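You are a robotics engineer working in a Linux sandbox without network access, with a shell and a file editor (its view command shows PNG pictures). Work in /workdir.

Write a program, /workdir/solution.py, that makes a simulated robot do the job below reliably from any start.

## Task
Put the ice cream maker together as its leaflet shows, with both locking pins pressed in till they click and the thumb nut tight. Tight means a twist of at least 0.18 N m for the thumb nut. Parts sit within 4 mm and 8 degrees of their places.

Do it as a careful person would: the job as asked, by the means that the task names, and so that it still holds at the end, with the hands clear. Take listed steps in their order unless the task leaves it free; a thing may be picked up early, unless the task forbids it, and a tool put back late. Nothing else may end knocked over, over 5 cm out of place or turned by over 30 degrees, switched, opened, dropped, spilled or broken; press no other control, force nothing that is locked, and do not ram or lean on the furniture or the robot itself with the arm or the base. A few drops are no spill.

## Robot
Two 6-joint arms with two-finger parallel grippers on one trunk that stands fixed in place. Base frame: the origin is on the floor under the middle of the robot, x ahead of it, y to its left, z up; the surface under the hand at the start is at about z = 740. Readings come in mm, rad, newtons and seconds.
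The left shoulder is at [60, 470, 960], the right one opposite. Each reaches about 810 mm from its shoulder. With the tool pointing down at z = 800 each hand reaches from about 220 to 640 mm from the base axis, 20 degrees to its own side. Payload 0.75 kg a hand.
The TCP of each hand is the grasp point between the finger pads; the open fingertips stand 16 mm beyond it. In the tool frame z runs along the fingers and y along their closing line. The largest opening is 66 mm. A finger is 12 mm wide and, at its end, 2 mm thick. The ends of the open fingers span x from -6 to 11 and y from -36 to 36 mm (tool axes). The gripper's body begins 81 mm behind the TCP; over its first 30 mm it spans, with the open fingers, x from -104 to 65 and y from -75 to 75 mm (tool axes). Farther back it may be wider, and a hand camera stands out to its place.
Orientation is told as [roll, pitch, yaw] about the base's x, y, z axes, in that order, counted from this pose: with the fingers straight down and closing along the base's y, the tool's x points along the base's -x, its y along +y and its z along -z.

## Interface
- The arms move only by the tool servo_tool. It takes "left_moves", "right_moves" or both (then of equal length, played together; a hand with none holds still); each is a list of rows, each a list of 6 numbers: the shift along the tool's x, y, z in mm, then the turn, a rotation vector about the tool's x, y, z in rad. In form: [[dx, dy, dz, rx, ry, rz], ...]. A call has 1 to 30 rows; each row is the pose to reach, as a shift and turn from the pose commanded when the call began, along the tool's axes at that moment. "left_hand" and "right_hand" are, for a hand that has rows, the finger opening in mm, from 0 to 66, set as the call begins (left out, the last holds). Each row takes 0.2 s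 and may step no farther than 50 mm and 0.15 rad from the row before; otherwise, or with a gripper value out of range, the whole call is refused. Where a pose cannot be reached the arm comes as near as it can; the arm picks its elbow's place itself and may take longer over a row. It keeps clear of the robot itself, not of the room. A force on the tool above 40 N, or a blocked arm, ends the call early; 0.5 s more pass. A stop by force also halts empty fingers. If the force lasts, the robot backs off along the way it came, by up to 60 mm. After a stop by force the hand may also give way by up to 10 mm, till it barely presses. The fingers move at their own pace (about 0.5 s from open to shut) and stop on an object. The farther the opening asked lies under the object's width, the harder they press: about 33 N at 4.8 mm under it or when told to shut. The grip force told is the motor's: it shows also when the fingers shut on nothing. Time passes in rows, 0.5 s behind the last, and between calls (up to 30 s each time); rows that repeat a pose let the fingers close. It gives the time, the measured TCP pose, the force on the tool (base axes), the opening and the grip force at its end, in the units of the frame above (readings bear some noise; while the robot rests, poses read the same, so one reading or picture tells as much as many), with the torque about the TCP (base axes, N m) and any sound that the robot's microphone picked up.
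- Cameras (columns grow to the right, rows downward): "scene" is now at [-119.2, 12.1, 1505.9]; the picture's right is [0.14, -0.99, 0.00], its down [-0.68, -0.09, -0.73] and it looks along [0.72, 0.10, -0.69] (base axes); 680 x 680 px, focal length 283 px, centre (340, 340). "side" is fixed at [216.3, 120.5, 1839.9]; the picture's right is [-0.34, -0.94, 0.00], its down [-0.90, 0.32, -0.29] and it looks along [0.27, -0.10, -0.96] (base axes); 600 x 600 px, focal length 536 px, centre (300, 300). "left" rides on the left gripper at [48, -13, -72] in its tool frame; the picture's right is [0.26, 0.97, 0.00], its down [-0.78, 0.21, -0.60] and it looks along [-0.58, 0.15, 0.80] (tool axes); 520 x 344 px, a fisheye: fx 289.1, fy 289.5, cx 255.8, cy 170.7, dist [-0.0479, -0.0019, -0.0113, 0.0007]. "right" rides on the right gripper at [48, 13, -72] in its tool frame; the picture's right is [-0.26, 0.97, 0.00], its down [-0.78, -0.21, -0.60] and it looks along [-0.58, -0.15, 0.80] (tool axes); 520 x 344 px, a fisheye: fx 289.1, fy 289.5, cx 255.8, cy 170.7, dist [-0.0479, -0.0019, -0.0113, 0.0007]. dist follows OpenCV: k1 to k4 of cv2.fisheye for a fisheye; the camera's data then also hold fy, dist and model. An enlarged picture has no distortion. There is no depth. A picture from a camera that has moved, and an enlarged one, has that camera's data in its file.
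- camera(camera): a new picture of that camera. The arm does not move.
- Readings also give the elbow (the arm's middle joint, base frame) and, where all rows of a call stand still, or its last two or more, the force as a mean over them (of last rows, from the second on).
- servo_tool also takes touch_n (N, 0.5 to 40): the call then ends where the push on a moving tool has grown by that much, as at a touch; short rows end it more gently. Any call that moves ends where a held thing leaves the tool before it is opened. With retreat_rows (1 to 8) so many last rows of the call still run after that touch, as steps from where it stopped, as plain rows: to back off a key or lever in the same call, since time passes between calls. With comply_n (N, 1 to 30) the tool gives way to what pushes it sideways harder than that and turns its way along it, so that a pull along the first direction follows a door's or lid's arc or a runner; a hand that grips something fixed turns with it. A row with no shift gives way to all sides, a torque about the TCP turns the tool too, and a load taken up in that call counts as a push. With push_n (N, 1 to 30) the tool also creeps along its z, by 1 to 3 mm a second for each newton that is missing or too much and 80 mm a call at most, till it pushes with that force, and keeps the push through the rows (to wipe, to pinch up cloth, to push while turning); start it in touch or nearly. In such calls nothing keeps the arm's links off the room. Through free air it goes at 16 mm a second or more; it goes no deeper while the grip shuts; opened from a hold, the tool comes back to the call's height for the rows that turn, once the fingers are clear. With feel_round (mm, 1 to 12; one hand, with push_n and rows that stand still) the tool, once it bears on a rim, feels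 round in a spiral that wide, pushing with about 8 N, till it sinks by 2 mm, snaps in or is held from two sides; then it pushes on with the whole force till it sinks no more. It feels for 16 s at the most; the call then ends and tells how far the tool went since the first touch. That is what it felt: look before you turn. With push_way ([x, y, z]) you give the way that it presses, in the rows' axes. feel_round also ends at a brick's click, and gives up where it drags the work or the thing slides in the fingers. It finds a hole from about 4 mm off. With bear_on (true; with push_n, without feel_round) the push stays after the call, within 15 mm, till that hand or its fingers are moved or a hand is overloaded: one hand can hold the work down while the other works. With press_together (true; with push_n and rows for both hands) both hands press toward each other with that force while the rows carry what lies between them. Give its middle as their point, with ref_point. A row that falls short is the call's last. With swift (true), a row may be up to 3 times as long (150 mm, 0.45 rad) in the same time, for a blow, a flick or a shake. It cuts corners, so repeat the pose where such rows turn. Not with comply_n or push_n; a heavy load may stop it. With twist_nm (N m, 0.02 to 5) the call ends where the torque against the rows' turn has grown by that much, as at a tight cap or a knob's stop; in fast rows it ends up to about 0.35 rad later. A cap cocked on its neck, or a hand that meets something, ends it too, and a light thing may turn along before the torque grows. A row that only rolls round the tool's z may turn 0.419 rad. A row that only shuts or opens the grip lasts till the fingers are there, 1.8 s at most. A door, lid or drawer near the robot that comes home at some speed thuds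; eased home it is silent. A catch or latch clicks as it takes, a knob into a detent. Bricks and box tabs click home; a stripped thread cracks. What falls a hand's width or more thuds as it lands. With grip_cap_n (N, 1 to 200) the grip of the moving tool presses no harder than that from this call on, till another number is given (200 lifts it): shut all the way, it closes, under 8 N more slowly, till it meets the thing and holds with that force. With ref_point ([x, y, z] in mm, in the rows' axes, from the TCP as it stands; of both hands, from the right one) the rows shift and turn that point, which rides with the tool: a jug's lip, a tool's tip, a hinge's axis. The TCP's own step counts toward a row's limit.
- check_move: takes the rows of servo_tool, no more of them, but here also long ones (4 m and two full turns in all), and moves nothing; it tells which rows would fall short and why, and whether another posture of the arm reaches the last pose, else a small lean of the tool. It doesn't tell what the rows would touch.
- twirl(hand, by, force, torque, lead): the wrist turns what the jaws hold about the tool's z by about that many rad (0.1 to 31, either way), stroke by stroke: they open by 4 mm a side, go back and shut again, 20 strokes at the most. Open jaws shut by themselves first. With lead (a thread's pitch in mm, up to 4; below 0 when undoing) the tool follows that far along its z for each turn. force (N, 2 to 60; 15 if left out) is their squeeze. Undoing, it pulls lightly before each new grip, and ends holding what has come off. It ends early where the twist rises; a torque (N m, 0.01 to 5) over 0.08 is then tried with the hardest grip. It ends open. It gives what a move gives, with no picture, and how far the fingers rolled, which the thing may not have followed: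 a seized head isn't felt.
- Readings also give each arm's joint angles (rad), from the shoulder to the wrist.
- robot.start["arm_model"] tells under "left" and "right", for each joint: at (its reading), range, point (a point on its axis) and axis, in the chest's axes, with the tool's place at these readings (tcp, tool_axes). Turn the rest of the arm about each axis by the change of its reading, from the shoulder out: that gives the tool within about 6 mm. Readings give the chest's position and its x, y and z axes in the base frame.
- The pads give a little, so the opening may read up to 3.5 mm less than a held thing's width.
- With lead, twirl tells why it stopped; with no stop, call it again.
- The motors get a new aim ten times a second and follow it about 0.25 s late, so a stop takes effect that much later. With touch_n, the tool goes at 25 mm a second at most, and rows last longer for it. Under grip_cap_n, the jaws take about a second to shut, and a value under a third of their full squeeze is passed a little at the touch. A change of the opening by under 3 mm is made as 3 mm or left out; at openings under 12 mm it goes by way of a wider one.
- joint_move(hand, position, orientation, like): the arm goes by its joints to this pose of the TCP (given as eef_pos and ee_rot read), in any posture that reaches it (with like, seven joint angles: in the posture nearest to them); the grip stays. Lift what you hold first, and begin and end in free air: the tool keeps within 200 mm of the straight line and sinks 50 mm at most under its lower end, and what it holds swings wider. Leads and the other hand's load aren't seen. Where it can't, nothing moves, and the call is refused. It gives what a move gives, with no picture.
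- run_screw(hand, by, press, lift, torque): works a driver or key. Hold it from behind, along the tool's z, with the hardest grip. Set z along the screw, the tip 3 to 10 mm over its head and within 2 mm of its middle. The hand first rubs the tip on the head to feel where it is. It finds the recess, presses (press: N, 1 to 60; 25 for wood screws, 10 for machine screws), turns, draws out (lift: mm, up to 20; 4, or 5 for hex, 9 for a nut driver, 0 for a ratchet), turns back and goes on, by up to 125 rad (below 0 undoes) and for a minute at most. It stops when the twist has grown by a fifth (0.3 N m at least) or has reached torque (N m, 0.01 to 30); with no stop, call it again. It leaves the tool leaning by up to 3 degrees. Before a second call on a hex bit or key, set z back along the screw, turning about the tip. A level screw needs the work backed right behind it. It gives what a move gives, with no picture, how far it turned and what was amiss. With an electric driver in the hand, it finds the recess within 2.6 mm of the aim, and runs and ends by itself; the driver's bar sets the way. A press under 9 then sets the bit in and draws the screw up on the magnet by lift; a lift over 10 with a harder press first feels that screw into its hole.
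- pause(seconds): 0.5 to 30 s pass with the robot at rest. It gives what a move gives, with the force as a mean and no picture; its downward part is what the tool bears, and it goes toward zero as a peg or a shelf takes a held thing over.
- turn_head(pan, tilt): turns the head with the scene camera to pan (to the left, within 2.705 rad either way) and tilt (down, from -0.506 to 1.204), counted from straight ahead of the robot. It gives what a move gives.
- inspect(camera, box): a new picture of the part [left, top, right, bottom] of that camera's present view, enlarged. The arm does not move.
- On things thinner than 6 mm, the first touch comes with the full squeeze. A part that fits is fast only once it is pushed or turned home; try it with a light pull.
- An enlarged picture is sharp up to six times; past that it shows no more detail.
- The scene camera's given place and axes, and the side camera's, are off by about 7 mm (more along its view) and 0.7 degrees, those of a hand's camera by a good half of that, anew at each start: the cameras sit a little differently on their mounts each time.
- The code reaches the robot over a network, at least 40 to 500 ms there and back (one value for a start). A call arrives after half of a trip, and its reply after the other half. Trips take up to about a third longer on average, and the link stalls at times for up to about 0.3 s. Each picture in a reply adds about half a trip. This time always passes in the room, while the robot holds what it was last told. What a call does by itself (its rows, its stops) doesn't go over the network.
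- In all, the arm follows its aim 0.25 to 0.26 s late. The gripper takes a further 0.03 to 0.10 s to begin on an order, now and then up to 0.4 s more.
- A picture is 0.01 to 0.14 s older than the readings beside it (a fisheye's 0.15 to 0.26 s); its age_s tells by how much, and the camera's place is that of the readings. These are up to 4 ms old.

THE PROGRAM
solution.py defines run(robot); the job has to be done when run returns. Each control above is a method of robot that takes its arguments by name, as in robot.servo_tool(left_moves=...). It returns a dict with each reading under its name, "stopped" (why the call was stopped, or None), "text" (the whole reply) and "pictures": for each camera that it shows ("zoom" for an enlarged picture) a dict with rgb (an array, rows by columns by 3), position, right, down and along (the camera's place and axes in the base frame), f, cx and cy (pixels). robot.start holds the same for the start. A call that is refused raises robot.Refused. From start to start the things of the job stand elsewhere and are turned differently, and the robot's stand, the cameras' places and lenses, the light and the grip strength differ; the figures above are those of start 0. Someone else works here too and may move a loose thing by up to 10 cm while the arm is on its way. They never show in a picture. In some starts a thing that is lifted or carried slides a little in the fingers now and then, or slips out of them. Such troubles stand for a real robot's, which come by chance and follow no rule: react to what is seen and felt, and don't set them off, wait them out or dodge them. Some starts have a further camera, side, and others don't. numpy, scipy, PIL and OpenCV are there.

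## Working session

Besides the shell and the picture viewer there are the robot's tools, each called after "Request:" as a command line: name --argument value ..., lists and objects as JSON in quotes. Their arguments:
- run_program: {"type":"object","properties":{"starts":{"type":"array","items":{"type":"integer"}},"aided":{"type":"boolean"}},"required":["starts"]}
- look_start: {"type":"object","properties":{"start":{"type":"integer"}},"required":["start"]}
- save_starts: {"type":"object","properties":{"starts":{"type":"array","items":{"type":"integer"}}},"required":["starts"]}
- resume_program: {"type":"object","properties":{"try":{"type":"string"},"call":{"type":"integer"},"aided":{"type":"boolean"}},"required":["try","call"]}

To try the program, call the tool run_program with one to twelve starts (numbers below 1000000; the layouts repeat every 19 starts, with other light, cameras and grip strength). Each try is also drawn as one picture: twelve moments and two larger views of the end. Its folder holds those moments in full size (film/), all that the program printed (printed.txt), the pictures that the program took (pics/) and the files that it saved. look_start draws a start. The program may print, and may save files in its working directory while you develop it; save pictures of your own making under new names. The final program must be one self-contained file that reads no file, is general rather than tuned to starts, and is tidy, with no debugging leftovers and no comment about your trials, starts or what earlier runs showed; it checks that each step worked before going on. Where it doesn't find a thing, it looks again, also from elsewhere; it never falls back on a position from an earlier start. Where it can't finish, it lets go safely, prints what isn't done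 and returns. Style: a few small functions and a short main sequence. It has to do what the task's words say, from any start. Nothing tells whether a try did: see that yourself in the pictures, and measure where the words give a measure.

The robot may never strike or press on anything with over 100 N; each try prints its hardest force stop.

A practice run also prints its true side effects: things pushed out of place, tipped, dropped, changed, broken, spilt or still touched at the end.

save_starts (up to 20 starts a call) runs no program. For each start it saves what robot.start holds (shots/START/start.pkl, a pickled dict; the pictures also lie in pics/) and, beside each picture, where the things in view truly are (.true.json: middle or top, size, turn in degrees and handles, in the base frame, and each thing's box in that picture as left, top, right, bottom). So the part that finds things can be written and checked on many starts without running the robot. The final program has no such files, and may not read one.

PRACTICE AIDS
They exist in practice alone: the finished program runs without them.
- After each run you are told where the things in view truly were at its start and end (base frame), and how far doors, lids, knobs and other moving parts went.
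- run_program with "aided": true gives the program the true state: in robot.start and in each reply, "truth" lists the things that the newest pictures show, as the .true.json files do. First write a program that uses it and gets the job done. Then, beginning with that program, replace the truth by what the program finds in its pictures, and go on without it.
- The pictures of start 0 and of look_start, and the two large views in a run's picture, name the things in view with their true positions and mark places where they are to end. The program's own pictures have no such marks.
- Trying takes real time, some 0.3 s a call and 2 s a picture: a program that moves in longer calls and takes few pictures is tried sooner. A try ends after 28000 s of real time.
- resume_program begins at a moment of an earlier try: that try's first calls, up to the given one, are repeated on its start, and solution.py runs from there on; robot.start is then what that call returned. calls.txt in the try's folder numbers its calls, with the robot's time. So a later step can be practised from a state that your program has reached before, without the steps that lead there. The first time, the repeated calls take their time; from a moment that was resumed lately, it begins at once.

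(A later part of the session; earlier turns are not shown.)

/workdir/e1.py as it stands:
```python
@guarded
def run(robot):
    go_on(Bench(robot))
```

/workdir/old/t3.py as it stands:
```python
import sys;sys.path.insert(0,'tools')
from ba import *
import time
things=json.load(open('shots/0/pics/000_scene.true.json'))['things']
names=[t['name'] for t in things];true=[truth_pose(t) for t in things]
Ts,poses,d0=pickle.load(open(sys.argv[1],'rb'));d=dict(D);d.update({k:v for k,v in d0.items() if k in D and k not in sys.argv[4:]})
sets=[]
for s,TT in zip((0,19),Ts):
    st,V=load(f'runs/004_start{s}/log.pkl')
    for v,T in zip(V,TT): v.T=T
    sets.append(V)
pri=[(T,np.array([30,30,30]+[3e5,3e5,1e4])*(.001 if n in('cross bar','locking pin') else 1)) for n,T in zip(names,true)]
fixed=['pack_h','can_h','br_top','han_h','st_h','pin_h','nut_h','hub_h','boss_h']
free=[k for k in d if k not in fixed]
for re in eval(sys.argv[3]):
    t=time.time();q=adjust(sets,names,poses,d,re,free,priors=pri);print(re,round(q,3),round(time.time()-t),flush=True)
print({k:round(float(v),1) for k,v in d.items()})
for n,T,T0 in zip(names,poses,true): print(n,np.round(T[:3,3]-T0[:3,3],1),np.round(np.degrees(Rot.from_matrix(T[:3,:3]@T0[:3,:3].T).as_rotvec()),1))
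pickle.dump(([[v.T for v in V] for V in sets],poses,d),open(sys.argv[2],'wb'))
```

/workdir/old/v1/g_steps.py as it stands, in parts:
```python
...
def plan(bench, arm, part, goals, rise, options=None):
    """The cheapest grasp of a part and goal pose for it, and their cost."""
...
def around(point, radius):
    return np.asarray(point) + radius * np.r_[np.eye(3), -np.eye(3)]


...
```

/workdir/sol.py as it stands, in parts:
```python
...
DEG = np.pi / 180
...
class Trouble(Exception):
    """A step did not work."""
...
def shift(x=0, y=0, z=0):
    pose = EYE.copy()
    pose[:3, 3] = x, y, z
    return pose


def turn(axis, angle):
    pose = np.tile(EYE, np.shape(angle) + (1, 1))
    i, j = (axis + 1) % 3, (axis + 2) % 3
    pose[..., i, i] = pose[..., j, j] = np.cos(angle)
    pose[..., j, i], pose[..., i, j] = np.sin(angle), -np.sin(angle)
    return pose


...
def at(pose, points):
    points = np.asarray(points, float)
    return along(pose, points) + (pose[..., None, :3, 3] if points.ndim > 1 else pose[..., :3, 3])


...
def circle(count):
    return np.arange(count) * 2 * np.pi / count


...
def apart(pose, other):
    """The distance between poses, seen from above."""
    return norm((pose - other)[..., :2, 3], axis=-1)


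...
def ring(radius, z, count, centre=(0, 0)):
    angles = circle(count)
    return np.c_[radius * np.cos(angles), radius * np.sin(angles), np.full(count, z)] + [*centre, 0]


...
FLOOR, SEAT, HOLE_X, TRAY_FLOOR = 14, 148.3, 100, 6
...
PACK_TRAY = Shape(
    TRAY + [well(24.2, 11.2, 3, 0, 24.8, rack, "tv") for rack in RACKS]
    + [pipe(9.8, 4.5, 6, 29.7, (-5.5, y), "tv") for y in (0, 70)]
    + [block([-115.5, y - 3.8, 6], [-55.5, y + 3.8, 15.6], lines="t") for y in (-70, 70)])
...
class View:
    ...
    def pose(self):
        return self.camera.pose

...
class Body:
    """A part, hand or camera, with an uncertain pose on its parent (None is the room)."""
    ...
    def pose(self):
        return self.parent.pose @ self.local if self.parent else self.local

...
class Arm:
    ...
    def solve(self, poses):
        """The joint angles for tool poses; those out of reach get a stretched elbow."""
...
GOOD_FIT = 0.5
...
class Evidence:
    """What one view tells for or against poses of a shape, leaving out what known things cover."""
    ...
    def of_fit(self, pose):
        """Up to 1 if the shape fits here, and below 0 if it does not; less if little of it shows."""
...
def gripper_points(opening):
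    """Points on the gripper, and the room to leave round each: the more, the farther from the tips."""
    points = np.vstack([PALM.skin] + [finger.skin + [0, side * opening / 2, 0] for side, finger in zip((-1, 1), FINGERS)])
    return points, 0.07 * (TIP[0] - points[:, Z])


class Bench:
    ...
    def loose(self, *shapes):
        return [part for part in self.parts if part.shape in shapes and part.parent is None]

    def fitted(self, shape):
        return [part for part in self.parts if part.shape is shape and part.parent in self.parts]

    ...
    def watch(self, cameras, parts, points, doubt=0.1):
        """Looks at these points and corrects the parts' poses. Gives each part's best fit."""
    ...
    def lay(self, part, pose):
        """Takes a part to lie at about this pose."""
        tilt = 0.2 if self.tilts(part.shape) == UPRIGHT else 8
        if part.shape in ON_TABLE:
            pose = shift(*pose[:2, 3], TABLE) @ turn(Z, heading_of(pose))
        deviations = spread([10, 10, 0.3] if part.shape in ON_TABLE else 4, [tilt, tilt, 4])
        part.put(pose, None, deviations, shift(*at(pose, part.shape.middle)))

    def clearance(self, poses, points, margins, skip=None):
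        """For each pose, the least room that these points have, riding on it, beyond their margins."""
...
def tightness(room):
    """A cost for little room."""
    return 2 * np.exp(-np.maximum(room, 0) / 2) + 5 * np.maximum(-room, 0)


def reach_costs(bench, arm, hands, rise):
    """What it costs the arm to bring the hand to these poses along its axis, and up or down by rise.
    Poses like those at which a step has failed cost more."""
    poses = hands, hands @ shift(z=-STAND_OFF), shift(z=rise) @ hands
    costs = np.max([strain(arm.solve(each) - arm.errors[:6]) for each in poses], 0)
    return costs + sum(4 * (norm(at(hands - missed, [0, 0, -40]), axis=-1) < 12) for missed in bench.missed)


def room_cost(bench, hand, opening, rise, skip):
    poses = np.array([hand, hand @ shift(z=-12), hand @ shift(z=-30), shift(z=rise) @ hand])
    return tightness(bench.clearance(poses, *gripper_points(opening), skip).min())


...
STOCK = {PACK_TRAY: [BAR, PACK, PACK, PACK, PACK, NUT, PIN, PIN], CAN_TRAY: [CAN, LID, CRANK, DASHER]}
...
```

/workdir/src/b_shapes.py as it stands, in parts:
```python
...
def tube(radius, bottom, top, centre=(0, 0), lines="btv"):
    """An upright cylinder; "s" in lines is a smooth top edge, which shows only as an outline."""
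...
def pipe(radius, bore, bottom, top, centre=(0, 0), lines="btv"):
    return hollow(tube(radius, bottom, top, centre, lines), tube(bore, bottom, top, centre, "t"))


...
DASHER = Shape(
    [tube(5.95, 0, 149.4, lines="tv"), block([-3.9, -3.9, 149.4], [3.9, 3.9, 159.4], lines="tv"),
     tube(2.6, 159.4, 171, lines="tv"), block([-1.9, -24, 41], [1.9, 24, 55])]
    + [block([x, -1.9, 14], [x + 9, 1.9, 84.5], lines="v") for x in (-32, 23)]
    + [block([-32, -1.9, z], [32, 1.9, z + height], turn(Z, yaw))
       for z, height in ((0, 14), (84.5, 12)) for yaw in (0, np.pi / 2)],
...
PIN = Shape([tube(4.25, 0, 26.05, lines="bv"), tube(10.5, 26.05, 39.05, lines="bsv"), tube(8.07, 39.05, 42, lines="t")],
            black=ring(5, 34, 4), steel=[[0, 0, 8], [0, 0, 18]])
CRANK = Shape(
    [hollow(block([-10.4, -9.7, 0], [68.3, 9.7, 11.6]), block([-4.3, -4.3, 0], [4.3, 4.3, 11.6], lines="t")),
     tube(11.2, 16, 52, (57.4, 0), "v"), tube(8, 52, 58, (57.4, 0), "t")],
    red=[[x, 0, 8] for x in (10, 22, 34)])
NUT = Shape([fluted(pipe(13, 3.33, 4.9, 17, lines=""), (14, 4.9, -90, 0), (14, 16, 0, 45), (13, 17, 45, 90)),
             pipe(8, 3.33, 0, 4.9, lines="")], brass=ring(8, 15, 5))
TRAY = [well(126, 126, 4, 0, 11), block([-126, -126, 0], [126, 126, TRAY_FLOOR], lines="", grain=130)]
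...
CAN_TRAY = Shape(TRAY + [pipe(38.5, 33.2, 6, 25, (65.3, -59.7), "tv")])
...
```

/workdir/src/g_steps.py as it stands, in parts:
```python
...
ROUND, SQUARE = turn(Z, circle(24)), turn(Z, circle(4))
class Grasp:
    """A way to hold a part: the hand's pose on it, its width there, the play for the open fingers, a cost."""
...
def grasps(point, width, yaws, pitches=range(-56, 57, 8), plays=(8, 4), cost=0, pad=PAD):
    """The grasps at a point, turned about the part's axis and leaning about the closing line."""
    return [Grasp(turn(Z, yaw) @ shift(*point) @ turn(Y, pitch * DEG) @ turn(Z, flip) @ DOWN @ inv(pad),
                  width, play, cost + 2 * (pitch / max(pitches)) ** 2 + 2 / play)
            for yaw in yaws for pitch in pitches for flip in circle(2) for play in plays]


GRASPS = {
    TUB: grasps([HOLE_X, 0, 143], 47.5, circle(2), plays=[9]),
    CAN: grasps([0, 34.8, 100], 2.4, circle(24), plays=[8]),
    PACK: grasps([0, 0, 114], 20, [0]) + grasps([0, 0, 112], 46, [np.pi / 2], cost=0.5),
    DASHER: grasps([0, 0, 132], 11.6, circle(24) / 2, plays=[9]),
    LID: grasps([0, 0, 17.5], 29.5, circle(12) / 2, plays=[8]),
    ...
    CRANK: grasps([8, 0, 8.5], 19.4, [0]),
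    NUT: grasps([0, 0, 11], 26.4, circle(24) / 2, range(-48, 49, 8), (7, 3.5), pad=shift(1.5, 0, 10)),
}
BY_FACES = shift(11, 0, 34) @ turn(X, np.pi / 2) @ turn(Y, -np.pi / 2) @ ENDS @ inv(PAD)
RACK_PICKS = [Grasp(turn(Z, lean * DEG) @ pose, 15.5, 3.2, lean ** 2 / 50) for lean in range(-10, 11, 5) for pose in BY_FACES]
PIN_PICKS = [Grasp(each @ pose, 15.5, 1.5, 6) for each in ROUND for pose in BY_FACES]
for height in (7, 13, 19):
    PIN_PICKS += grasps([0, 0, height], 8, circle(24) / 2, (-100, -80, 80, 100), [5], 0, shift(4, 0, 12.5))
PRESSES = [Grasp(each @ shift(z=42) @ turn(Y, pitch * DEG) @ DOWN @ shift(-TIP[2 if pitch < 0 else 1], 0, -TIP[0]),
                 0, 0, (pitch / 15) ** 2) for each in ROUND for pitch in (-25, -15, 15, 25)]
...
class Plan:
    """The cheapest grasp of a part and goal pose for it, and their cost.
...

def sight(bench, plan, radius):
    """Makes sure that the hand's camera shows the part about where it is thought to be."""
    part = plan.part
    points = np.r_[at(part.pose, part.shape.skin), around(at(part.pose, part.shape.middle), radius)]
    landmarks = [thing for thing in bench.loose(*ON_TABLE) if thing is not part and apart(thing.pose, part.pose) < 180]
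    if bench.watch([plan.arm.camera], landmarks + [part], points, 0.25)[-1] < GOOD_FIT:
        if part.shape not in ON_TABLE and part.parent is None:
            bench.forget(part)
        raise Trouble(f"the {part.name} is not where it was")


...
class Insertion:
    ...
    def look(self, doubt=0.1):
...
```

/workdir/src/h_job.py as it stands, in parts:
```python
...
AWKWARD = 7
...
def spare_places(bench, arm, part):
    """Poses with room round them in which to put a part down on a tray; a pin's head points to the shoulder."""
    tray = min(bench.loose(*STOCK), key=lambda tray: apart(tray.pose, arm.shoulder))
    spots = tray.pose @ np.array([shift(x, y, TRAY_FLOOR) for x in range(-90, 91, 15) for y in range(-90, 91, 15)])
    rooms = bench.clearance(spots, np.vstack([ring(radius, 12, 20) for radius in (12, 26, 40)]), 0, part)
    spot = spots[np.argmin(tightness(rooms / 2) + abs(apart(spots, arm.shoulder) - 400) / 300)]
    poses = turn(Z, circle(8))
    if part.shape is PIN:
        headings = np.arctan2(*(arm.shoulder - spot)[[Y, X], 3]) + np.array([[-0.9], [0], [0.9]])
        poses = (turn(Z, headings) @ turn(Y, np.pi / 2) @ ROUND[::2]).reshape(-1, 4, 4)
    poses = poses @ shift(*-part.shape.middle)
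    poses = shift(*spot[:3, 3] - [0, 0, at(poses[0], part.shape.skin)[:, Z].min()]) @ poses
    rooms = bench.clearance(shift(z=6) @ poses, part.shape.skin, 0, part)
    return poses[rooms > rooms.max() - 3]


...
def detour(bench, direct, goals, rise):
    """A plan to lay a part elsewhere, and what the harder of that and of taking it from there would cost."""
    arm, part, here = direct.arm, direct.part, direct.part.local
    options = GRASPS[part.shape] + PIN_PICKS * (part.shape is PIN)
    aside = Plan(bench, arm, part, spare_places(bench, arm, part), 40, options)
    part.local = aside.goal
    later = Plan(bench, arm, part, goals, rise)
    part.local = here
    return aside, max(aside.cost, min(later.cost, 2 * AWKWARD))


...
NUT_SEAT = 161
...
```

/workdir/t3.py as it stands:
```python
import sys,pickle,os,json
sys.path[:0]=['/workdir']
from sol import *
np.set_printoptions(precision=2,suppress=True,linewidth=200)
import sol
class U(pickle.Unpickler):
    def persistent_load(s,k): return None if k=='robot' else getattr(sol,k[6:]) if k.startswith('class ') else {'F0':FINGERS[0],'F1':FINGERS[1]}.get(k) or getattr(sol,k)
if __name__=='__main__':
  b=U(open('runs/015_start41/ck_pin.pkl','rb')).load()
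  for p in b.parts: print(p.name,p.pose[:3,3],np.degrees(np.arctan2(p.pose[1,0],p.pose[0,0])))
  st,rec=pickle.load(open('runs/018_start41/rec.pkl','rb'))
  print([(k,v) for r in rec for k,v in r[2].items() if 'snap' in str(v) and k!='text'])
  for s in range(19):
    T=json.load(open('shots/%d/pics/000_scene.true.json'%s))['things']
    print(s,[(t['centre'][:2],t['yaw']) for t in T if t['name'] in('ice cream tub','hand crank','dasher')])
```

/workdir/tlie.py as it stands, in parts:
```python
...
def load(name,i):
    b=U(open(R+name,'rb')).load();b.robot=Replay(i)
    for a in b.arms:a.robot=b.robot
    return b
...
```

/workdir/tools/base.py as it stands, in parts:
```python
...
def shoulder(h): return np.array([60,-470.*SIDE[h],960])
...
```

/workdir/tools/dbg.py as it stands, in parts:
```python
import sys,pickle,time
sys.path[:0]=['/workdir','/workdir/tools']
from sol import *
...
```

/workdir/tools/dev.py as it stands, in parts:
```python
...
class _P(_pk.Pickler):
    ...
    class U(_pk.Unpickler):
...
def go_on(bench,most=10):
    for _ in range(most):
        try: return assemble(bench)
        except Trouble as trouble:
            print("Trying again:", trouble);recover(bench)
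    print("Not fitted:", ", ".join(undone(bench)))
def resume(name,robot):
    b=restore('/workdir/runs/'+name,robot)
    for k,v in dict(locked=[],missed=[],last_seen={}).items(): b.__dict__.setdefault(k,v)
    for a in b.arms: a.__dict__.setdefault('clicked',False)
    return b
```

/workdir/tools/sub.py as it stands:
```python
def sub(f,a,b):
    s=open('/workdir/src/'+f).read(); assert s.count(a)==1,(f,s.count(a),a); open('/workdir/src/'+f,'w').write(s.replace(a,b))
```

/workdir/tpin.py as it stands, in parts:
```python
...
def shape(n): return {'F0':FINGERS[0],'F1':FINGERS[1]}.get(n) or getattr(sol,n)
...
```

View /tmp/a.png

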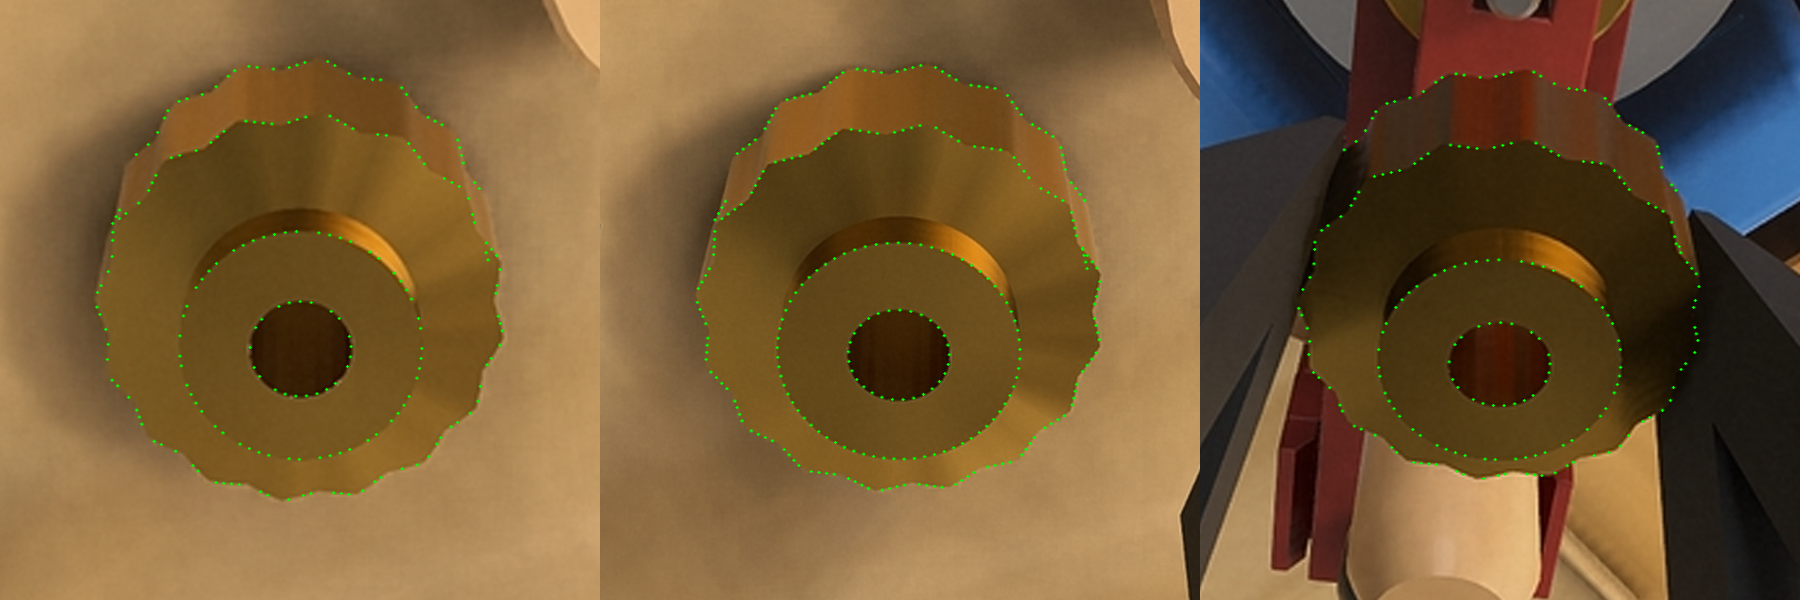

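```bash
cd /workdir; cat /tmp/slips.py; python3 /tmp/slips.py 2>&1 | tail -40; cat tools/sub.py; cat tools/build.py
```

```text
import glob,re
for f in sorted(glob.glob('runs/03[1-9]_start*/log.txt')):
    L=open(f).read().split('\n');last=None;mv=None
    for i,l in enumerate(L):
        m=re.search(r'plan \w+ ([a-z ]+) \[',l)
        if m: last=m.group(1)
        if '  move' in l: mv=re.sub(' +',' ',l[l.index('move'):l.index('err')])
        if 'Trouble:' in l and ('left the tool' in l or 'slipped' in l):
            nx=[re.sub(' +',' ',x[x.index(']')+2:])[:60] for x in L[i:i+150] if ('detect '+last) in x][:3]
            print(f[5:18],l.split()[0][1:],last,re.search(r'row \d+|$',l).group(0),'| after',mv,'|',nx)
031_start137/ 515 thumb nut row 6 | after move left 1 [542. 214. 762.]  | ['detect thumb nut 3 1.52 [548. 221. 751.] tilt 41 1.0s']
035_start155/ 1065 crank row 3 | after move left 1 [314. -5. 941.]  | []
035_start157/ 39 tub row 28 | after move left 1 [512. 180. 892.]  | ['detect tub 1 0.78 [383. 49. 818.] tilt 0 0.8s']
035_start158/ 727 crank row 5 | after move left 1 [310. 6. 937.]  | []
035_start158/ 814 crank row 11 | after move left 1 [333. -8. 939.]  | []
035_start162/ 41 tub row 25 | after move right 1 [522. -77. 891.]  | ['detect tub 1 0.71 [407. 2. 818.] tilt 0 0.8s']
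035_start162/ 306 lid row 8 | after move right 1 [ 368. -196. 775.]  | ['detect lid 3 2.50 [ 365. -195. 758.] tilt 0 1.2s']
035_start164/ 688 crank row 1 | after move left 1 [309. 14. 940.]  | []
035_start164/ 739 crank row 3 | after move left 2 [308. 12. 940.]  | []
035_start164/ 792 crank row 4 | after move left 1 [308. 7. 940.]  | []
035_start164/ 844 crank row 3 | after move left 1 [306. 8. 939.]  | []
035_start164/ 893 crank row 3 | after move left 1 [293. 11. 941.]  | []
035_start164/ 936 crank row 3 | after move left 1 [293. 11. 940.]  | []
035_start164/ 975 crank row 3 | after move left 1 [292. 11. 941.]  | []
035_start164/ 1014 crank row 3 | after move left 2 [293. 11. 940.]  | []
035_start165/ 553 crank row 11 | after move left 1 [316. 9. 939.]  | []
035_start165/ 658 crank row 4 | after move left 1 [305. 19. 939.]  | []
035_start166/ 962 crank row 9 | after move left 1 [301. -5. 938.]  | []
036_start171/ 149 ice pack row 6 | after move left 1 [543. 265. 870.]  | ['detect ice pack 3 2.57 [542. 266. 806.] tilt 0 3.0s', 'detect ice pack 3 2.67 [540. 264. 808.] tilt 1 2.5s']
036_start171/ 199 ice pack row 8 | after move left 3 [541. 263. 869.]  | ['detect ice pack 3 2.67 [540. 264. 808.] tilt 1 2.5s']
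036_start175/ 417 locking pin row 14 | after move left 5 [490. 333. 815.]  | ['detect locking pin 3 2.25 [476. 301. 753.] tilt 72 1.9s']
036_start182/ 39 tub row 29 | after move left 4 [511. 179. 892.]  | ['detect tub 1 0.73 [368. 42. 822.] tilt 0 1.4s']
036_start187/ 282 cross bar row 5 | after move left 4 [336. 306. 814.]  | ['detect cross bar 3 2.86 [338. 310. 765.] tilt 1 1.7s']
036_start187/ 543 thumb nut row 8 | after move left 1 [429. 265. 766.]  | ['detect thumb nut 3 1.93 [431. 261. 755.] tilt 1 1.7s']
037_start171/ 1270 crank row 6 | after move right 5 [ 499. -226. 806.]  | ['detect crank 3 2.60 [ 487. -224. 775.] tilt 1 1.4s']
037_start195/ 40 tub row 25 | after move left 1 [512. 177. 893.]  | ['detect tub 1 0.70 [400. 66. 815.] tilt 0 0.7s']
037_start200/ 38 tub row 27 | after move right 4 [522. -77. 893.]  | ['detect tub 1 0.73 [395. 0. 818.] tilt 0 1.1s']
038_start211/ 557 thumb nut row 9 | after move left 1 [400. 251. 767.]  | ['detect thumb nut 3 1.56 [436. 272. 749.] tilt 3 1.3s']
038_start214/ 37 tub row 26 | after move left 4 [512. 174. 893.]  | ['detect tub 1 0.72 [388. 61. 818.] tilt 0 0.8s']
038_start220/ 38 tub row 20 | after move left 3 [511. 180. 893.]  | ['detect tub 1 0.74 [362. 25. 819.] tilt 0 0.8s']
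038_start224/ 355 locking pin row 8 | after move left 5 [548. 401. 819.]  | ['detect locking pin 5 3.76 [442. 318. 756.] tilt 86 3.5s', 'detect locking pin 5 2.85 [482. 403. 762.] tilt 86 3.8s']
038_start225/ 235 lid row 5 | after move right 4 [ 361. -179. 817.]  | ['detect lid 3 2.52 [ 361. -183. 759.] tilt 0 0.9s']
038_start225/ 541 thumb nut row 8 | after move left 1 [428. 266. 767.]  | ['detect thumb nut 3 1.90 [431. 269. 755.] tilt 3 1.0s']
def sub(f,a,b):
    s=open('/workdir/src/'+f).read(); assert s.count(a)==1,(f,s.count(a),a); open('/workdir/src/'+f,'w').write(s.replace(a,b))
import glob,sys
src=''.join(open(f).read() for f in sorted(glob.glob('/workdir/src/[a-z]_*.py')))
open('/workdir/sol.py','w').write(src)
extra=''.join('\n\n'+open(f).read() for f in sys.argv[1:])
open('/workdir/solution.py','w').write(src+extra)
```

```bash
cd /workdir; cat > /tmp/ed.py <<'EOF'
import sys; sys.path.insert(0,'/workdir/tools')
from sub import sub
sub('b_shapes.py','''pipe(8, 3.33, 0, 4.9, lines="")], brass''','''pipe(8, 3.33, 0, 4.9, lines="b"), tube(3.33, 0, 1, lines="b")], brass''')
sub('g_steps.py','''PIN_PICKS = [Grasp(each @ pose, 15.5, 1.5, 6) for each in ROUND for pose in BY_FACES]
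for height in (7, 13, 19):
    PIN_PICKS += grasps([0, 0, height], 8, circle(24) / 2, (-100, -80, 80, 100), [5], 0, shift(4, 0, 12.5))
''','''# Further holds that serve only to lay a part better.
PICKS = {
    PIN: [Grasp(each @ pose, 15.5, 1.5, 6) for each in ROUND for pose in BY_FACES]
    + [grasp for height in (7, 13, 19)
       for grasp in grasps([0, 0, height], 8, circle(24) / 2, (-100, -80, 80, 100), [5], 0, shift(4, 0, 12.5))],
    CRANK: grasps([57.4, 0, 34], 22.4, [np.pi / 2], (-48, -40, 40, 48), cost=3),
    NUT: grasps([0, 0, 8.5], 26.4, circle(24) / 2, (-140, -132, 132, 140), (7, 3.5), pad=shift(1.5, 0, 10)),
}
''')
sub('g_steps.py','''def sight(bench, plan, radius):''','''def check_side(bench, camera, nut):
    """Makes sure that the nut's collar is at the end where it is thought to be."""
    evidence = Evidence(bench.look(camera, around(nut.pose[:3, 3], 35)), NUT, [])
    flipped = nut.pose @ shift(z=21.9) @ turn(X, np.pi)
    if evidence.of_fit(flipped) > max(0.3, evidence.of_fit(nut.pose) + 0.25):
        bench.lay(nut, flipped)
        raise Trouble("the thumb nut lies the other way round")


def sight(bench, plan, radius):''')
sub('g_steps.py','''    if bench.watch([plan.arm.camera], landmarks + [part], points, 0.25)[-1] < GOOD_FIT:
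''','''    fit = bench.watch([plan.arm.camera], landmarks + [part], points, 0.25)[-1]
    if part.shape is NUT and fit < 0.85:
        check_side(bench, plan.arm.camera, part)
    if fit < GOOD_FIT:
''')
sub('h_job.py','''    """Poses with room round them in which to put a part down on a tray; a pin's head points to the shoulder."""''',
'''    """Poses with room round them in which to put a part down on a tray.
    A pin lies with its head towards the shoulder, and a nut that is upside down lies across."""''')
sub('h_job.py','''    if part.shape is PIN:
        headings = np.arctan2(*(arm.shoulder - spot)[[Y, X], 3]) + np.array([[-0.9], [0], [0.9]])
        poses = (turn(Z, headings) @''','''    if part.shape is PIN or part.pose[Z, Z] < -0.5:
        headings = np.arctan2(*(arm.shoulder - spot)[[Y, X], 3]) + ([-0.9, 0, 0.9] if part.shape is PIN else [-1.5, 1.5])
        poses = (turn(Z, headings[:, None]) @''')
sub('h_job.py','''    options = GRASPS[part.shape] + PIN_PICKS * (part.shape is PIN)
    aside = Plan(bench, arm, part, spare_places(bench, arm, part), 40, options)''','''    aside = Plan(bench, arm, part, spare_places(bench, arm, part), 40, GRASPS[part.shape] + PICKS.get(part.shape, []))''')
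EOF
python3 /tmp/ed.py; python3 tools/build.py tools/dev.py e1.py
cat > t22.py <<'EOF'
from t3 import *
import time
b=U(open('runs/038_start211/ck_13_566.pkl','rb')).load();arm=b.arms[0]
d=b.fitted(DASHER)[0];goals=d.pose@(shift(z=NUT_SEAT)@ROUND)
def show(tag,p): print(tag,'cost %.1f'%p.cost,'pitch',round(np.degrees(np.arccos(-p.grasp.pose[2,2]))),'open',p.grasp.opening,'q',p.arm.solve(p.part.pose@p.grasp.pose).round(1),p.arm.solve(p.goal@p.grasp.pose).round(1),'goal',p.goal[:3,3].round(),p.goal[:3,2].round(1))
def chain(b,arm,part,goals,rise):
    for attempt in range(4):
        direct=Plan(b,arm,part,goals,rise);show(' direct',direct);plan=direct
        if direct.cost>AWKWARD:
            aside,cost=detour(b,direct,goals,rise);show(' aside %.1f'%cost,aside);plan=aside if cost+1+attempt<direct.cost else direct
        if plan is direct or plan.cost>40: break
        b.lay(part,plan.goal)
nut=Body(b.belief,'nut',NUT);b.parts.append(nut)
for x,y in((436,272),(520,220),(380,330),(560,380)):
    print(x,y);b.lay(nut,shift(x,y,746+17)@turn(X,np.pi));chain(b,arm,nut,goals,60)
for yaw in range(0,360,60):
    print('side',yaw);b.lay(nut,shift(470,230,746+13.7)@turn(Z,yaw*DEG)@turn(X,np.pi/2));chain(b,arm,nut,goals,60)
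b.parts.remove(nut);crank=b.fitted(CRANK)[0];g=crank.pose[None];tray=b.loose(CAN_TRAY)[0];print(tray.pose[:3,3])
b.last_seen[CRANK]=0
for yaw in range(0,360,60):
    print('crank',yaw);b.lay(crank,shift(*tray.pose[:2,3],746+10.5)@shift(-30,20)@turn(Z,yaw*DEG)@turn(X,np.pi/2)@shift(-30,0,-25));chain(b,b.arms[1],crank,g,45)
EOF
time python3 t22.py
```

```text
436 272
 direct cost 615.5 pitch 32 open 40.4 q [-0.7  1.7  1.1  2.2  2.4  0.6] [-0.9  0.4  1.5 -0.5  0.9  1.1] goal [318.  10. 918.] [ 0. -0.  1.]
 aside 34.5 cost 34.5 pitch 132 open 40.4 q [-0.7  1.   1.2  0.5  1.6  0.6] [-0.3  0.8  1.5 -0.7  1.3  2.2] goal [428. 251. 759.] [-0.6 -0.8  0. ]
 direct cost 10.0 pitch 48 open 40.4 q [-0.9  0.7  1.8  0.9  1.  -2.5] [-0.8  0.5  1.6 -0.9  1.  -1.5] goal [318.  10. 918.] [ 0. -0.  1.]
 aside 27.3 cost 27.3 pitch 48 open 40.4 q [-0.9  0.7  1.8  0.9  1.  -2.5] [-0.8  1.   1.1  0.5  1.7  0.5] goal [423. 244. 746.] [0. 0. 1.]
520 220
 direct cost 535.9 pitch 48 open 40.4 q [-0.8  1.7  0.9  2.3  2.   0.5] [-0.8  0.5  1.6 -0.9  1.   1.7] goal [318.  10. 918.] [ 0. -0.  1.]
 aside 34.7 cost 34.7 pitch 132 open 40.4 q [-0.8  1.1  0.9  0.8  1.5  1. ] [-0.3  0.8  1.5 -0.7  1.3  2.2] goal [428. 251. 759.] [-0.6 -0.8  0. ]
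 direct cost 10.0 pitch 48 open 40.4 q [-0.9  0.7  1.8  0.9  1.  -2.5] [-0.8  0.5  1.6 -0.9  1.  -1.5] goal [318.  10. 918.] [ 0. -0.  1.]
 aside 32.1 cost 32.1 pitch 48 open 40.4 q [-0.9  0.7  1.8  0.9  1.  -2.5] [-0.8  0.6  2.3  2.3  0.6  0.3] goal [423. 244. 746.] [0. 0. 1.]
380 330
 direct cost 607.4 pitch 24 open 40.4 q [-0.6  1.7  1.4  2.1  2.7  0.1] [-1.1  0.4  1.5 -0.   0.9  0. ] goal [318.  10. 918.] [ 0. -0.  1.]
 aside 34.0 cost 34.0 pitch 132 open 40.4 q [ 0.   0.7  2.  -0.9  1.1 -0.5] [-0.9  0.7  1.7  0.8  1.1 -2.6] goal [419. 237. 759.] [0.5 0.9 0. ]
 direct cost 7.6 pitch 48 open 40.4 q [-0.2  0.7  1.8 -0.9  1.   2.5] [-1.3  0.4  1.6  0.9  1.   1.5] goal [318.  10. 918.] [ 0. -0.  1.]
 aside 33.5 cost 33.5 pitch 40 open 40.4 q [-0.2  0.8  1.7 -1.   1.1  2.6] [-0.9  0.6  2.   1.2  0.7  0.8] goal [423. 244. 746.] [0. 0. 1.]
560 380
 direct cost 623.6 pitch 40 open 40.4 q [-0.4  1.8  0.6  2.3  2.1  0.8] [-0.8  0.5  1.5 -0.8  1.   1.5] goal [318.  10. 918.] [ 0. -0.  1.]
 aside 34.0 cost 34.0 pitch 132 open 40.4 q [ 0.1  0.9  1.5 -1.   1.1 -0.9] [-0.9  0.7  1.7  0.8  1.1 -2.6] goal [419. 237. 759.] [0.5 0.9 0. ]
 direct cost 7.6 pitch 48 open 40.4 q [-0.2  0.7  1.8 -0.9  1.   2.5] [-1.3  0.4  1.6  0.9  1.   1.5] goal [318.  10. 918.] [ 0. -0.  1.]
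 aside 29.6 cost 29.6 pitch 48 open 40.4 q [-0.2  0.7  1.8 -0.9  1.   2.5] [-0.8  0.6  2.3  2.3  0.6  0.3] goal [423. 244. 746.] [0. 0. 1.]
side 0
 direct cost 15.6 pitch 48 open 40.4 q [-0.8  1.   1.1  0.6  1.5  0.4] [-0.8  0.5  1.5 -0.9  1.2  1.7] goal [318.  10. 918.] [ 0. -0.  1.]
 aside 15.9 cost 15.9 pitch 48 open 40.4 q [-0.8  1.   1.1  0.6  1.5  0.4] [-0.9  0.6  2.1  1.6  0.7 -2.6] goal [423. 244. 746.] [0. 0. 1.]
side 60
 direct cost 334.9 pitch 40 open 40.4 q [-0.5  1.5  0.2 -0.   2.3 -0. ] [-0.8  0.4  1.6 -0.8  0.9  1.4] goal [318.  10. 918.] [ 0. -0.  1.]
 aside 334.8 cost 334.8 pitch 40 open 40.4 q [-0.5  1.5  0.2 -0.   2.3 -0. ] [-0.9  0.7  1.8  0.9  1.  -2.3] goal [423. 244. 746.] [0. 0. 1.]
side 120
 direct cost 21.2 pitch 48 open 40.4 q [-0.3  1.   1.  -0.6  1.6 -0.6] [-1.3  0.4  1.6  0.9  1.  -1.7] goal [318.  10. 918.] [ 0. -0.  1.]
 aside 22.7 cost 22.7 pitch 48 open 40.4 q [-0.3  1.1  0.9 -0.5  1.7 -0.7] [-0.8  0.6  2.3  2.   0.6 -2.7] goal [423. 244. 746.] [0. 0. 1.]
side 180
 direct cost 12.9 pitch 48 open 33.4 q [-0.2  0.6  2.  -1.4  0.7  2.7] [-1.3  0.5  1.5  0.9  1.1  1.4] goal [318.  10. 918.] [ 0. -0.  1.]
 aside 32.2 cost 32.2 pitch 40 open 40.4 q [-0.2  0.7  1.9 -1.4  0.9  2.6] [-0.9  0.6  1.9  1.   0.9  0.8] goal [423. 244. 746.] [0. 0. 1.]
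side 240
 direct cost 12.5 pitch 48 open 40.4 q [-0.7  0.6  2.2  2.2  0.5  1. ] [-0.8  0.5  1.6 -0.9  1.   1.7] goal [318.  10. 918.] [ 0. -0.  1.]
 aside 12.8 cost 12.8 pitch 48 open 40.4 q [-0.7  0.6  2.2  2.2  0.5  1. ] [-0.9  0.6  2.   1.4  0.8 -2.5] goal [423. 244. 746.] [0. 0. 1.]
side 300
 direct cost 4.1 pitch 48 open 40.4 q [-0.8  0.7  1.8  1.1  0.8 -2.2] [-0.8  0.5  1.5 -0.9  1.2 -1.4] goal [318.  10. 918.] [ 0. -0.  1.]
[ 419.82 -246.55  739.85]
crank 0
 direct cost 336.6 pitch 0 open 35.4 q [ 0.2  1.1  2.   1.7  1.6 -1.5] [1.  0.7 1.  0.1 1.4 1.8] goal [318.  11. 908.] [ 0.1 -0.1  1. ]
 aside 5.1 cost 5.1 pitch 40 open 38.4 q [0.2 0.4 2.3 1.4 0.9 0.6] [ 1.1  0.5  2.  -0.8  1.   2.4] goal [ 369. -267.  746.] [0. 0. 1.]
 direct cost 1.8 pitch 0 open 35.4 q [ 0.6  0.5  2.   0.   0.7 -0.2] [1.  0.7 1.  0.1 1.4 1.8] goal [318.  11. 908.] [ 0.1 -0.1  1. ]
crank 60
 direct cost 438.2 pitch 8 open 35.4 q [ 0.2  1.3  1.2  1.   2.  -1. ] [ 1.1  0.7  0.9 -0.   1.5  1.9] goal [318.  11. 908.] [ 0.1 -0.1  1. ]
 aside 5.0 cost 5.0 pitch 40 open 38.4 q [0.3 0.8 1.5 0.6 1.6 0.6] [ 1.1  0.5  2.  -0.8  1.   2.4] goal [ 369. -267.  746.] [0. 0. 1.]
 direct cost 1.8 pitch 0 open 35.4 q [ 0.6  0.5  2.   0.   0.7 -0.2] [1.  0.7 1.  0.1 1.4 1.8] goal [318.  11. 908.] [ 0.1 -0.1  1. ]
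crank 120
 direct cost 639.1 pitch 0 open 35.4 q [ 0.6  1.7  0.2  0.1  2.8 -1.4] [1.  0.7 1.  0.1 1.4 1.8] goal [318.  11. 908.] [ 0.1 -0.1  1. ]
 aside 107.6 cost 107.6 pitch 48 open 38.4 q [0.6 1.  1.  0.  1.9 0. ] [ 1.1  0.6  1.9 -0.9  1.1  2.5] goal [ 369. -267.  746.] [0. 0. 1.]
crank 180
 direct cost 339.3 pitch 48 open 35.4 q [ 1.1  1.1  1.6 -1.3  1.7 -2. ] [0.7 0.7 1.3 1.  1.4 1.2] goal [318.  11. 908.] [ 0.1 -0.1  1. ]
 aside 67.8 cost 67.8 pitch 48 open 38.4 q [ 0.8  0.9  1.2 -0.5  1.7  2.5] [0.  0.6 2.1 1.2 0.9 0.7] goal [ 419. -246.  746.] [0. 0. 1.]
crank 240
 direct cost 336.7 pitch 0 open 35.4 q [ 1.1  1.1  1.7 -1.5  1.6 -1.9] [1.  0.7 1.  0.1 1.4 1.8] goal [318.  11. 908.] [ 0.1 -0.1  1. ]
 aside 14.2 cost 14.2 pitch 40 open 38.4 q [ 1.1  0.6  1.9 -1.1  1.1  2.3] [0.2 0.8 1.4 0.6 1.4 0.8] goal [ 410. -226.  746.] [0. 0. 1.]
 direct cost 1.7 pitch 0 open 35.4 q [ 0.6  0.6  1.8  0.   0.8 -0.2] [ 1.   0.7  1.   0.1  1.4 -1.3] goal [318.  11. 908.] [ 0.1 -0.1  1. ]
crank 300
 direct cost 338.9 pitch 40 open 35.4 q [0.3 1.1 2.2 2.2 1.6 1.5] [ 0.8  0.7  1.2  0.9  1.3 -1.8] goal [318.  11. 908.] [ 0.1 -0.1  1. ]
 aside 108.9 cost 108.9 pitch 40 open 38.4 q [ 0.8  0.3  2.5 -2.7  0.5  2.9] [0.2 0.8 1.4 0.6 1.4 0.8] goal [ 410. -226.  746.] [0. 0. 1.]
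real	3m13.573s
user	3m47.780s
sys	0m3.904s
```

```bash
cd /workdir; cat > t23.py <<'EOF'
from t3 import *
b=U(open('runs/038_start211/ck_13_566.pkl','rb')).load();arm=b.arms[0]
d=b.fitted(DASHER)[0];goals=d.pose@(shift(z=NUT_SEAT)@ROUND)
nut=Body(b.belief,'nut',NUT);b.parts.append(nut);print(b.loose(PACK_TRAY)[0].pose)
def worst(h,o,skip):
    P,m=gripper_points(o);r=np.array([b.clearance(h[None],P[i:i+1],m[i:i+1],skip)[0] for i in range(0,len(P))]);i=r.argmin();return round(r[i],1),P[i].round()
def brk(p,rise):
    t=p.part.pose@p.grasp.pose;u=p.goal@p.grasp.pose
    print('cost %.1f'%p.cost,'pitch',round(np.degrees(np.arccos(-p.grasp.pose[2,2]))),'g %.1f'%p.grasp.cost,'reach',reach_costs(b,arm,np.array([t,u]),rise).round(1),'room %.1f %.1f'%(room_cost(b,t,p.grasp.opening,40,None),room_cost(b,u,p.grasp.width+8,rise,p.part)),worst(t,p.grasp.opening,None),worst(u,34,p.part),'goal',p.goal[:3,3].round(),p.goal[:3,2].round(1))
b.lay(nut,shift(436,272,746+17)@turn(X,np.pi))
for pad in(shift(1.5,0,10),shift(4.5,0,12.5)):
    G=grasps([0, 0, 8.5], 26.4, circle(24) / 2, (-148,-140, -132, -124,124,132, 140,148), (7, 3.5), pad=pad)
    p=Plan(b,arm,nut,spare_places(b,arm,nut),40,G);brk(p,40)
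b.lay(nut,p.goal);brk(Plan(b,arm,nut,goals,60),60)
EOF
time python3 t23.py
```

```text
[[  1.     0.01  -0.   423.56]
 [ -0.01   1.     0.   304.13]
 [  0.    -0.     1.   740.12]
 [  0.     0.     0.     1.  ]]
cost 34.3 pitch 132 g 1.9 reach [0.6 0.1] room 30.0 1.6 (np.float64(-5.6), array([-104.,  -25.,  -88.])) (np.float64(0.4), array([ 60.,   8., -64.])) goal [428. 251. 759.] [-0.6 -0.8  0. ]
cost 32.1 pitch 140 g 2.1 reach [0.5 0.1] room 0.6 28.7 (np.float64(2.3), array([-1., 22., 16.])) (np.float64(-5.3), array([ 65.,  -7., -78.])) goal [428. 251. 759.] [-0.6 -0.8  0. ]
cost 10.0 pitch 48 g 2.3 reach [0.1 0.1] room 6.2 0.2 (np.float64(-0.8), array([  41.,    9., -235.])) (np.float64(4.5), array([ 1., 17., 16.])) goal [318.  10. 918.] [ 0. -0.  1.]
real	0m46.046s
user	0m47.749s
sys	0m0.662s
```

```bash
cd /workdir; cat > t24.py <<'EOF'
from t3 import *
import time
def places(bench, arm, part,hs,tilt):
    tray = min(bench.loose(*STOCK), key=lambda tray: apart(tray.pose, arm.shoulder))
    spots = tray.pose @ np.array([shift(x, y, TRAY_FLOOR) for x in range(-90, 91, 15) for y in range(-90, 91, 15)])
    rooms = bench.clearance(spots, np.vstack([ring(radius, 12, 20) for radius in (12, 26, 40)]), 0, part)
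    spot = spots[np.argmin(tightness(rooms / 2) + abs(apart(spots, arm.shoulder) - 400) / 300)]
    headings = np.arctan2(*(arm.shoulder - spot)[[Y, X], 3]) + np.array(hs)
    poses = (turn(Z, headings[:,None]) @ turn(Y, tilt*DEG) @ ROUND[::2]).reshape(-1, 4, 4)
    poses = poses @ shift(*-part.shape.middle)
    poses = shift(*spot[:3, 3] - [0, 0, at(poses[0], part.shape.skin)[:, Z].min()]) @ poses
    rooms = bench.clearance(shift(z=6) @ poses, part.shape.skin, 0, part)
    return poses[rooms > rooms.max() - 3]
def worst(h,o,skip):
    P,m=gripper_points(o);r=np.array([b.clearance(h[None],P[i:i+1],m[i:i+1],skip)[0] for i in range(0,len(P))]);i=r.argmin();return float(round(r[i],1)),P[i].round()
def brk(p,rise):
    t=p.part.pose@p.grasp.pose;u=p.goal@p.grasp.pose
    print('  cost %.1f'%p.cost,'pitch',round(np.degrees(np.arccos(-p.grasp.pose[2,2]))),'g %.1f'%p.grasp.cost,'reach',reach_costs(b,arm,np.array([t,u]),rise).round(1),'room %.1f %.1f'%(room_cost(b,t,p.grasp.opening,40,None),room_cost(b,u,p.grasp.width+8,rise,p.part)),'goal',p.goal[:3,3].round(),p.goal[:3,2].round(1))
G=grasps([0, 0, 8.5], 26.4, circle(24) / 2, (-146,-140, -134,134, 140,146), (7, 3.5), pad=shift(4.5,0,12.5))
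for f in ['runs/038_start211/ck_13_566.pkl']+[sorted(__import__('glob').glob('runs/038_start%d/ck_13_*.pkl'%s))[0] for s in (213,217,225)]:
    b=U(open(f,'rb')).load();arm=b.arms[0];print(f)
    d=b.fitted(DASHER)[0];goals=d.pose@(shift(z=NUT_SEAT)@ROUND)
    if not b.loose(NUT): nut=Body(b.belief,'nut',NUT);b.parts.append(nut);xy=(436,272)
    else: nut=b.loose(NUT)[0];xy=nut.pose[:2,3]+[-15,5]
    for hs,tilt in(([-1.9,-1.5,-1.1,1.1,1.5,1.9],90),([-1.9,-1.5,-1.1,1.1,1.5,1.9],100)):
        b.lay(nut,shift(*xy,746+17)@turn(X,np.pi));print(' ',xy,tilt)
        p=Plan(b,arm,nut,places(b,arm,nut,hs,tilt),40,G);brk(p,40)
        g=p.goal;m=at(g,NUT.middle);b.lay(nut,shift(m[0],m[1],759.7)@turn(Z,np.arctan2(g[1,2],g[0,2]))@turn(Y,np.pi/2)@shift(z=-8.5));brk(Plan(b,arm,nut,goals,60),60)
EOF
time python3 t24.py
```

```text
runs/038_start211/ck_13_566.pkl
  (436, 272) 90
  cost 9.8 pitch 134 g 2.0 reach [0.1 0.2] room 0.6 6.9 goal [417. 239. 759.] [0.8 0.6 0. ]
  cost 10.9 pitch 48 g 2.3 reach [0.1 0. ] room 7.0 0.3 goal [318.  10. 918.] [ 0. -0.  1.]
  (436, 272) 100
  cost 2.9 pitch 134 g 2.0 reach [0.1 0.2] room 0.6 0.1 goal [425. 252. 762.] [-0.2 -1.  -0.2]
  cost 5.1 pitch 48 g 2.3 reach [0.2 0.1] room 1.1 0.2 goal [318.  10. 918.] [ 0. -0.  1.]
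runs/038_start213/ck_13_565.pkl
  [531.57 225.93] 90
  cost 3.1 pitch 134 g 2.0 reach [0.1 0.1] room 0.5 0.1 goal [460. 291. 759.] [0.3 0.9 0. ]
  cost 4.8 pitch 48 g 2.3 reach [0.1 0.1] room 0.9 0.3 goal [326.  -2. 918.] [ 0. -0.  1.]
  [531.57 225.93] 100
  cost 3.1 pitch 134 g 2.0 reach [0.1 0. ] room 0.5 0.2 goal [466. 307. 761.] [-0.4 -0.9 -0.2]
  cost 3.1 pitch 48 g 2.3 reach [0.1 0.3] room 0.1 0.4 goal [326.  -2. 918.] [ 0. -0.  1.]
runs/038_start217/ck_13_525.pkl
  [486.03 344.51] 90
  cost 3.1 pitch 140 g 2.1 reach [0.1 0.2] room 0.1 0.4 goal [349. 192. 759.] [-1.  -0.3  0. ]
  cost 19.1 pitch 48 g 2.3 reach [0.3 0.1] room 15.1 0.1 goal [318.  -9. 918.] [ 0. -0.  1.]
  [486.03 344.51] 100
  cost 2.5 pitch 134 g 2.0 reach [0.1 0.1] room 0.1 0.2 goal [349. 192. 762.] [-0.9 -0.3 -0.2]
  cost 19.1 pitch 48 g 2.3 reach [0.3 0.1] room 15.1 0.1 goal [318.  -9. 918.] [ 0. -0.  1.]
runs/038_start225/ck_13_531.pkl
  [412.56 272.32] 90
  cost 3.4 pitch 140 g 2.1 reach [0.1 0.1] room 0.6 0.2 goal [413. 242. 759.] [0.8 0.6 0. ]
  cost 12.0 pitch 48 g 2.3 reach [0.1 0.1] room 8.1 0.1 goal [315.  12. 918.] [ 0. -0.  1.]
  [412.56 272.32] 100
  cost 3.1 pitch 134 g 2.0 reach [0.2 0. ] room 0.6 0.2 goal [425. 254. 762.] [-0.6 -0.8 -0.2]
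  cost 4.8 pitch 48 g 2.3 reach [0.1 0.1] room 1.1 0.1 goal [315.  12. 918.] [ 0. -0.  1.]
real	0m52.912s
user	1m1.642s
sys	0m2.215s
```

```bash
cd /workdir; cat > /tmp/ed.py <<'EOF'
import sys; sys.path.insert(0,'/workdir/tools')
from sub import sub
sub('g_steps.py','''(-140, -132, 132, 140), (7, 3.5), pad=shift(1.5, 0, 10)),''','''(-146, -140, -134, 134, 140, 146), (7, 3.5), pad=shift(4.5, 0, 12.5)),''')
sub('g_steps.py','''range(-48, 49, 8), (7, 3.5), pad=shift(1.5, 0, 10)),''','''range(-48, 49, 8), (7, 3.5), pad=shift(1.5, 0, 10))
    + grasps([0, 0, 11], 26.4, circle(24) / 2, (-64, -56, 56, 64), (7, 3.5), 3, shift(3, 0, 10)),''')
sub('h_job.py','''        headings = np.arctan2(*(arm.shoulder - spot)[[Y, X], 3]) + ([-0.9, 0, 0.9] if part.shape is PIN else [-1.5, 1.5])
        poses = (turn(Z, headings[:, None]) @''','''        angles = [-0.9, 0, 0.9] if part.shape is PIN else [-1.9, -1.5, -1.1, 1.1, 1.5, 1.9]
        headings = np.arctan2(*(arm.shoulder - spot)[[Y, X], 3]) + np.c_[angles]
        poses = (turn(Z, headings) @''')
EOF
python3 /tmp/ed.py
cat > e2.py <<'EOF'
@guarded
def run(robot):
    go_on(resume('038_start211/ck_13_566.pkl', robot))
EOF
python3 tools/build.py tools/dev.py e2.py; sed -i '/^for x,y in/s/,(380,330),(560,380)//; /^b.parts.remove/,$d' t22.py; time python3 t22.py; grep -n "^56[5-7]" runs/038_start211/calls.txt | cut -c1-200
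```

```text
436 272
 direct cost 543.1 pitch 64 open 40.4 q [-0.9  1.4  1.6  1.8  2.   0.2] [-0.7  0.6  1.5 -1.2  1.2  2. ] goal [318.  10. 918.] [ 0. -0.  1.]
 aside 9.8 cost 9.8 pitch 134 open 40.4 q [-0.8  0.8  1.5  0.7  1.3 -2.5] [-0.9  0.6  2.   1.3  0.8  0.3] goal [417. 239. 759.] [0.8 0.6 0. ]
 direct cost 6.2 pitch 64 open 40.4 q [-0.4  0.7  1.6 -0.4  1.1 -0.8] [-1.4  0.6  1.6  1.2  1.2 -2. ] goal [318.  10. 918.] [ 0. -0.  1.]
520 220
 direct cost 535.9 pitch 48 open 40.4 q [-0.8  1.7  0.9  2.3  2.   0.5] [-0.8  0.5  1.6 -0.9  1.   1.7] goal [318.  10. 918.] [ 0. -0.  1.]
 aside 15.7 cost 15.7 pitch 140 open 40.4 q [-0.7  0.7  1.7  1.2  0.6  1.2] [-0.8  1.1  1.1  0.5  1.8 -2.2] goal [422. 236. 759.] [0.1 1.  0. ]
 direct cost 4.3 pitch 48 open 40.4 q [-0.2  0.6  2.  -1.1  0.8  2.3] [-1.3  0.5  1.5  0.9  1.1  1.4] goal [318.  10. 918.] [ 0. -0.  1.]
side 0
 direct cost 10.7 pitch 64 open 40.4 q [-0.7  0.8  1.3  0.4  1.2 -2.5] [-0.7  0.5  1.7 -1.3  1.1 -1.1] goal [318.  10. 918.] [ 0. -0.  1.]
 aside 15.9 cost 15.9 pitch 48 open 40.4 q [-0.8  1.   1.1  0.6  1.5  0.4] [-0.9  0.6  2.1  1.6  0.7 -2.6] goal [423. 244. 746.] [0. 0. 1.]
side 60
 direct cost 114.0 pitch 64 open 40.4 q [-0.5  1.1  0.8 -0.   1.7  3.1] [-1.4  0.6  1.6  1.2  1.2  1.1] goal [318.  10. 918.] [ 0. -0.  1.]
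 aside 259.8 cost 259.8 pitch 64 open 40.4 q [-0.6  1.1  0.8  0.1  1.7 -0.1] [-0.2  1.   1.4 -0.9  1.5  2.5] goal [423. 244. 746.] [0. 0. 1.]
side 120
 direct cost 16.0 pitch 64 open 40.4 q [-0.4  1.   1.  -0.3  1.5  2.3] [-1.4  0.5  1.7  1.3  1.1  1.1] goal [318.  10. 918.] [ 0. -0.  1.]
 aside 22.7 cost 22.7 pitch 48 open 40.4 q [-0.3  1.1  0.9 -0.5  1.7 -0.7] [-0.8  0.6  2.3  2.   0.6 -2.7] goal [423. 244. 746.] [0. 0. 1.]
side 180
 direct cost 7.6 pitch 64 open 40.4 q [-0.3  0.6  1.9 -0.8  0.6  1.9] [-1.4  0.5  1.7  1.3  1.1  1.1] goal [318.  10. 918.] [ 0. -0.  1.]
 aside 32.2 cost 32.2 pitch 40 open 40.4 q [-0.2  0.7  1.9 -1.4  0.9  2.6] [-0.9  0.6  1.9  1.   0.9  0.8] goal [423. 244. 746.] [0. 0. 1.]
side 240
 direct cost 7.6 pitch 56 open 33.4 q [-0.7  0.5  2.1  1.8  0.3  1.3] [-0.7  0.5  1.5 -1.1  1.2  1.9] goal [318.  10. 918.] [ 0. -0.  1.]
 aside 12.8 cost 12.8 pitch 48 open 40.4 q [-0.7  0.6  2.2  2.2  0.5  1. ] [-0.9  0.6  2.   1.4  0.8 -2.5] goal [423. 244. 746.] [0. 0. 1.]
side 300
 direct cost 4.1 pitch 48 open 40.4 q [-0.8  0.7  1.8  1.1  0.8 -2.2] [-0.8  0.5  1.5 -0.9  1.2 -1.4] goal [318.  10. 918.] [ 0. -0.  1.]
565:565 1156.6 s inspect
566:566 1157.3 s inspect
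567:567 1158.0 s inspect
real	1m33.803s
user	1m55.732s
sys	0m1.413s
```

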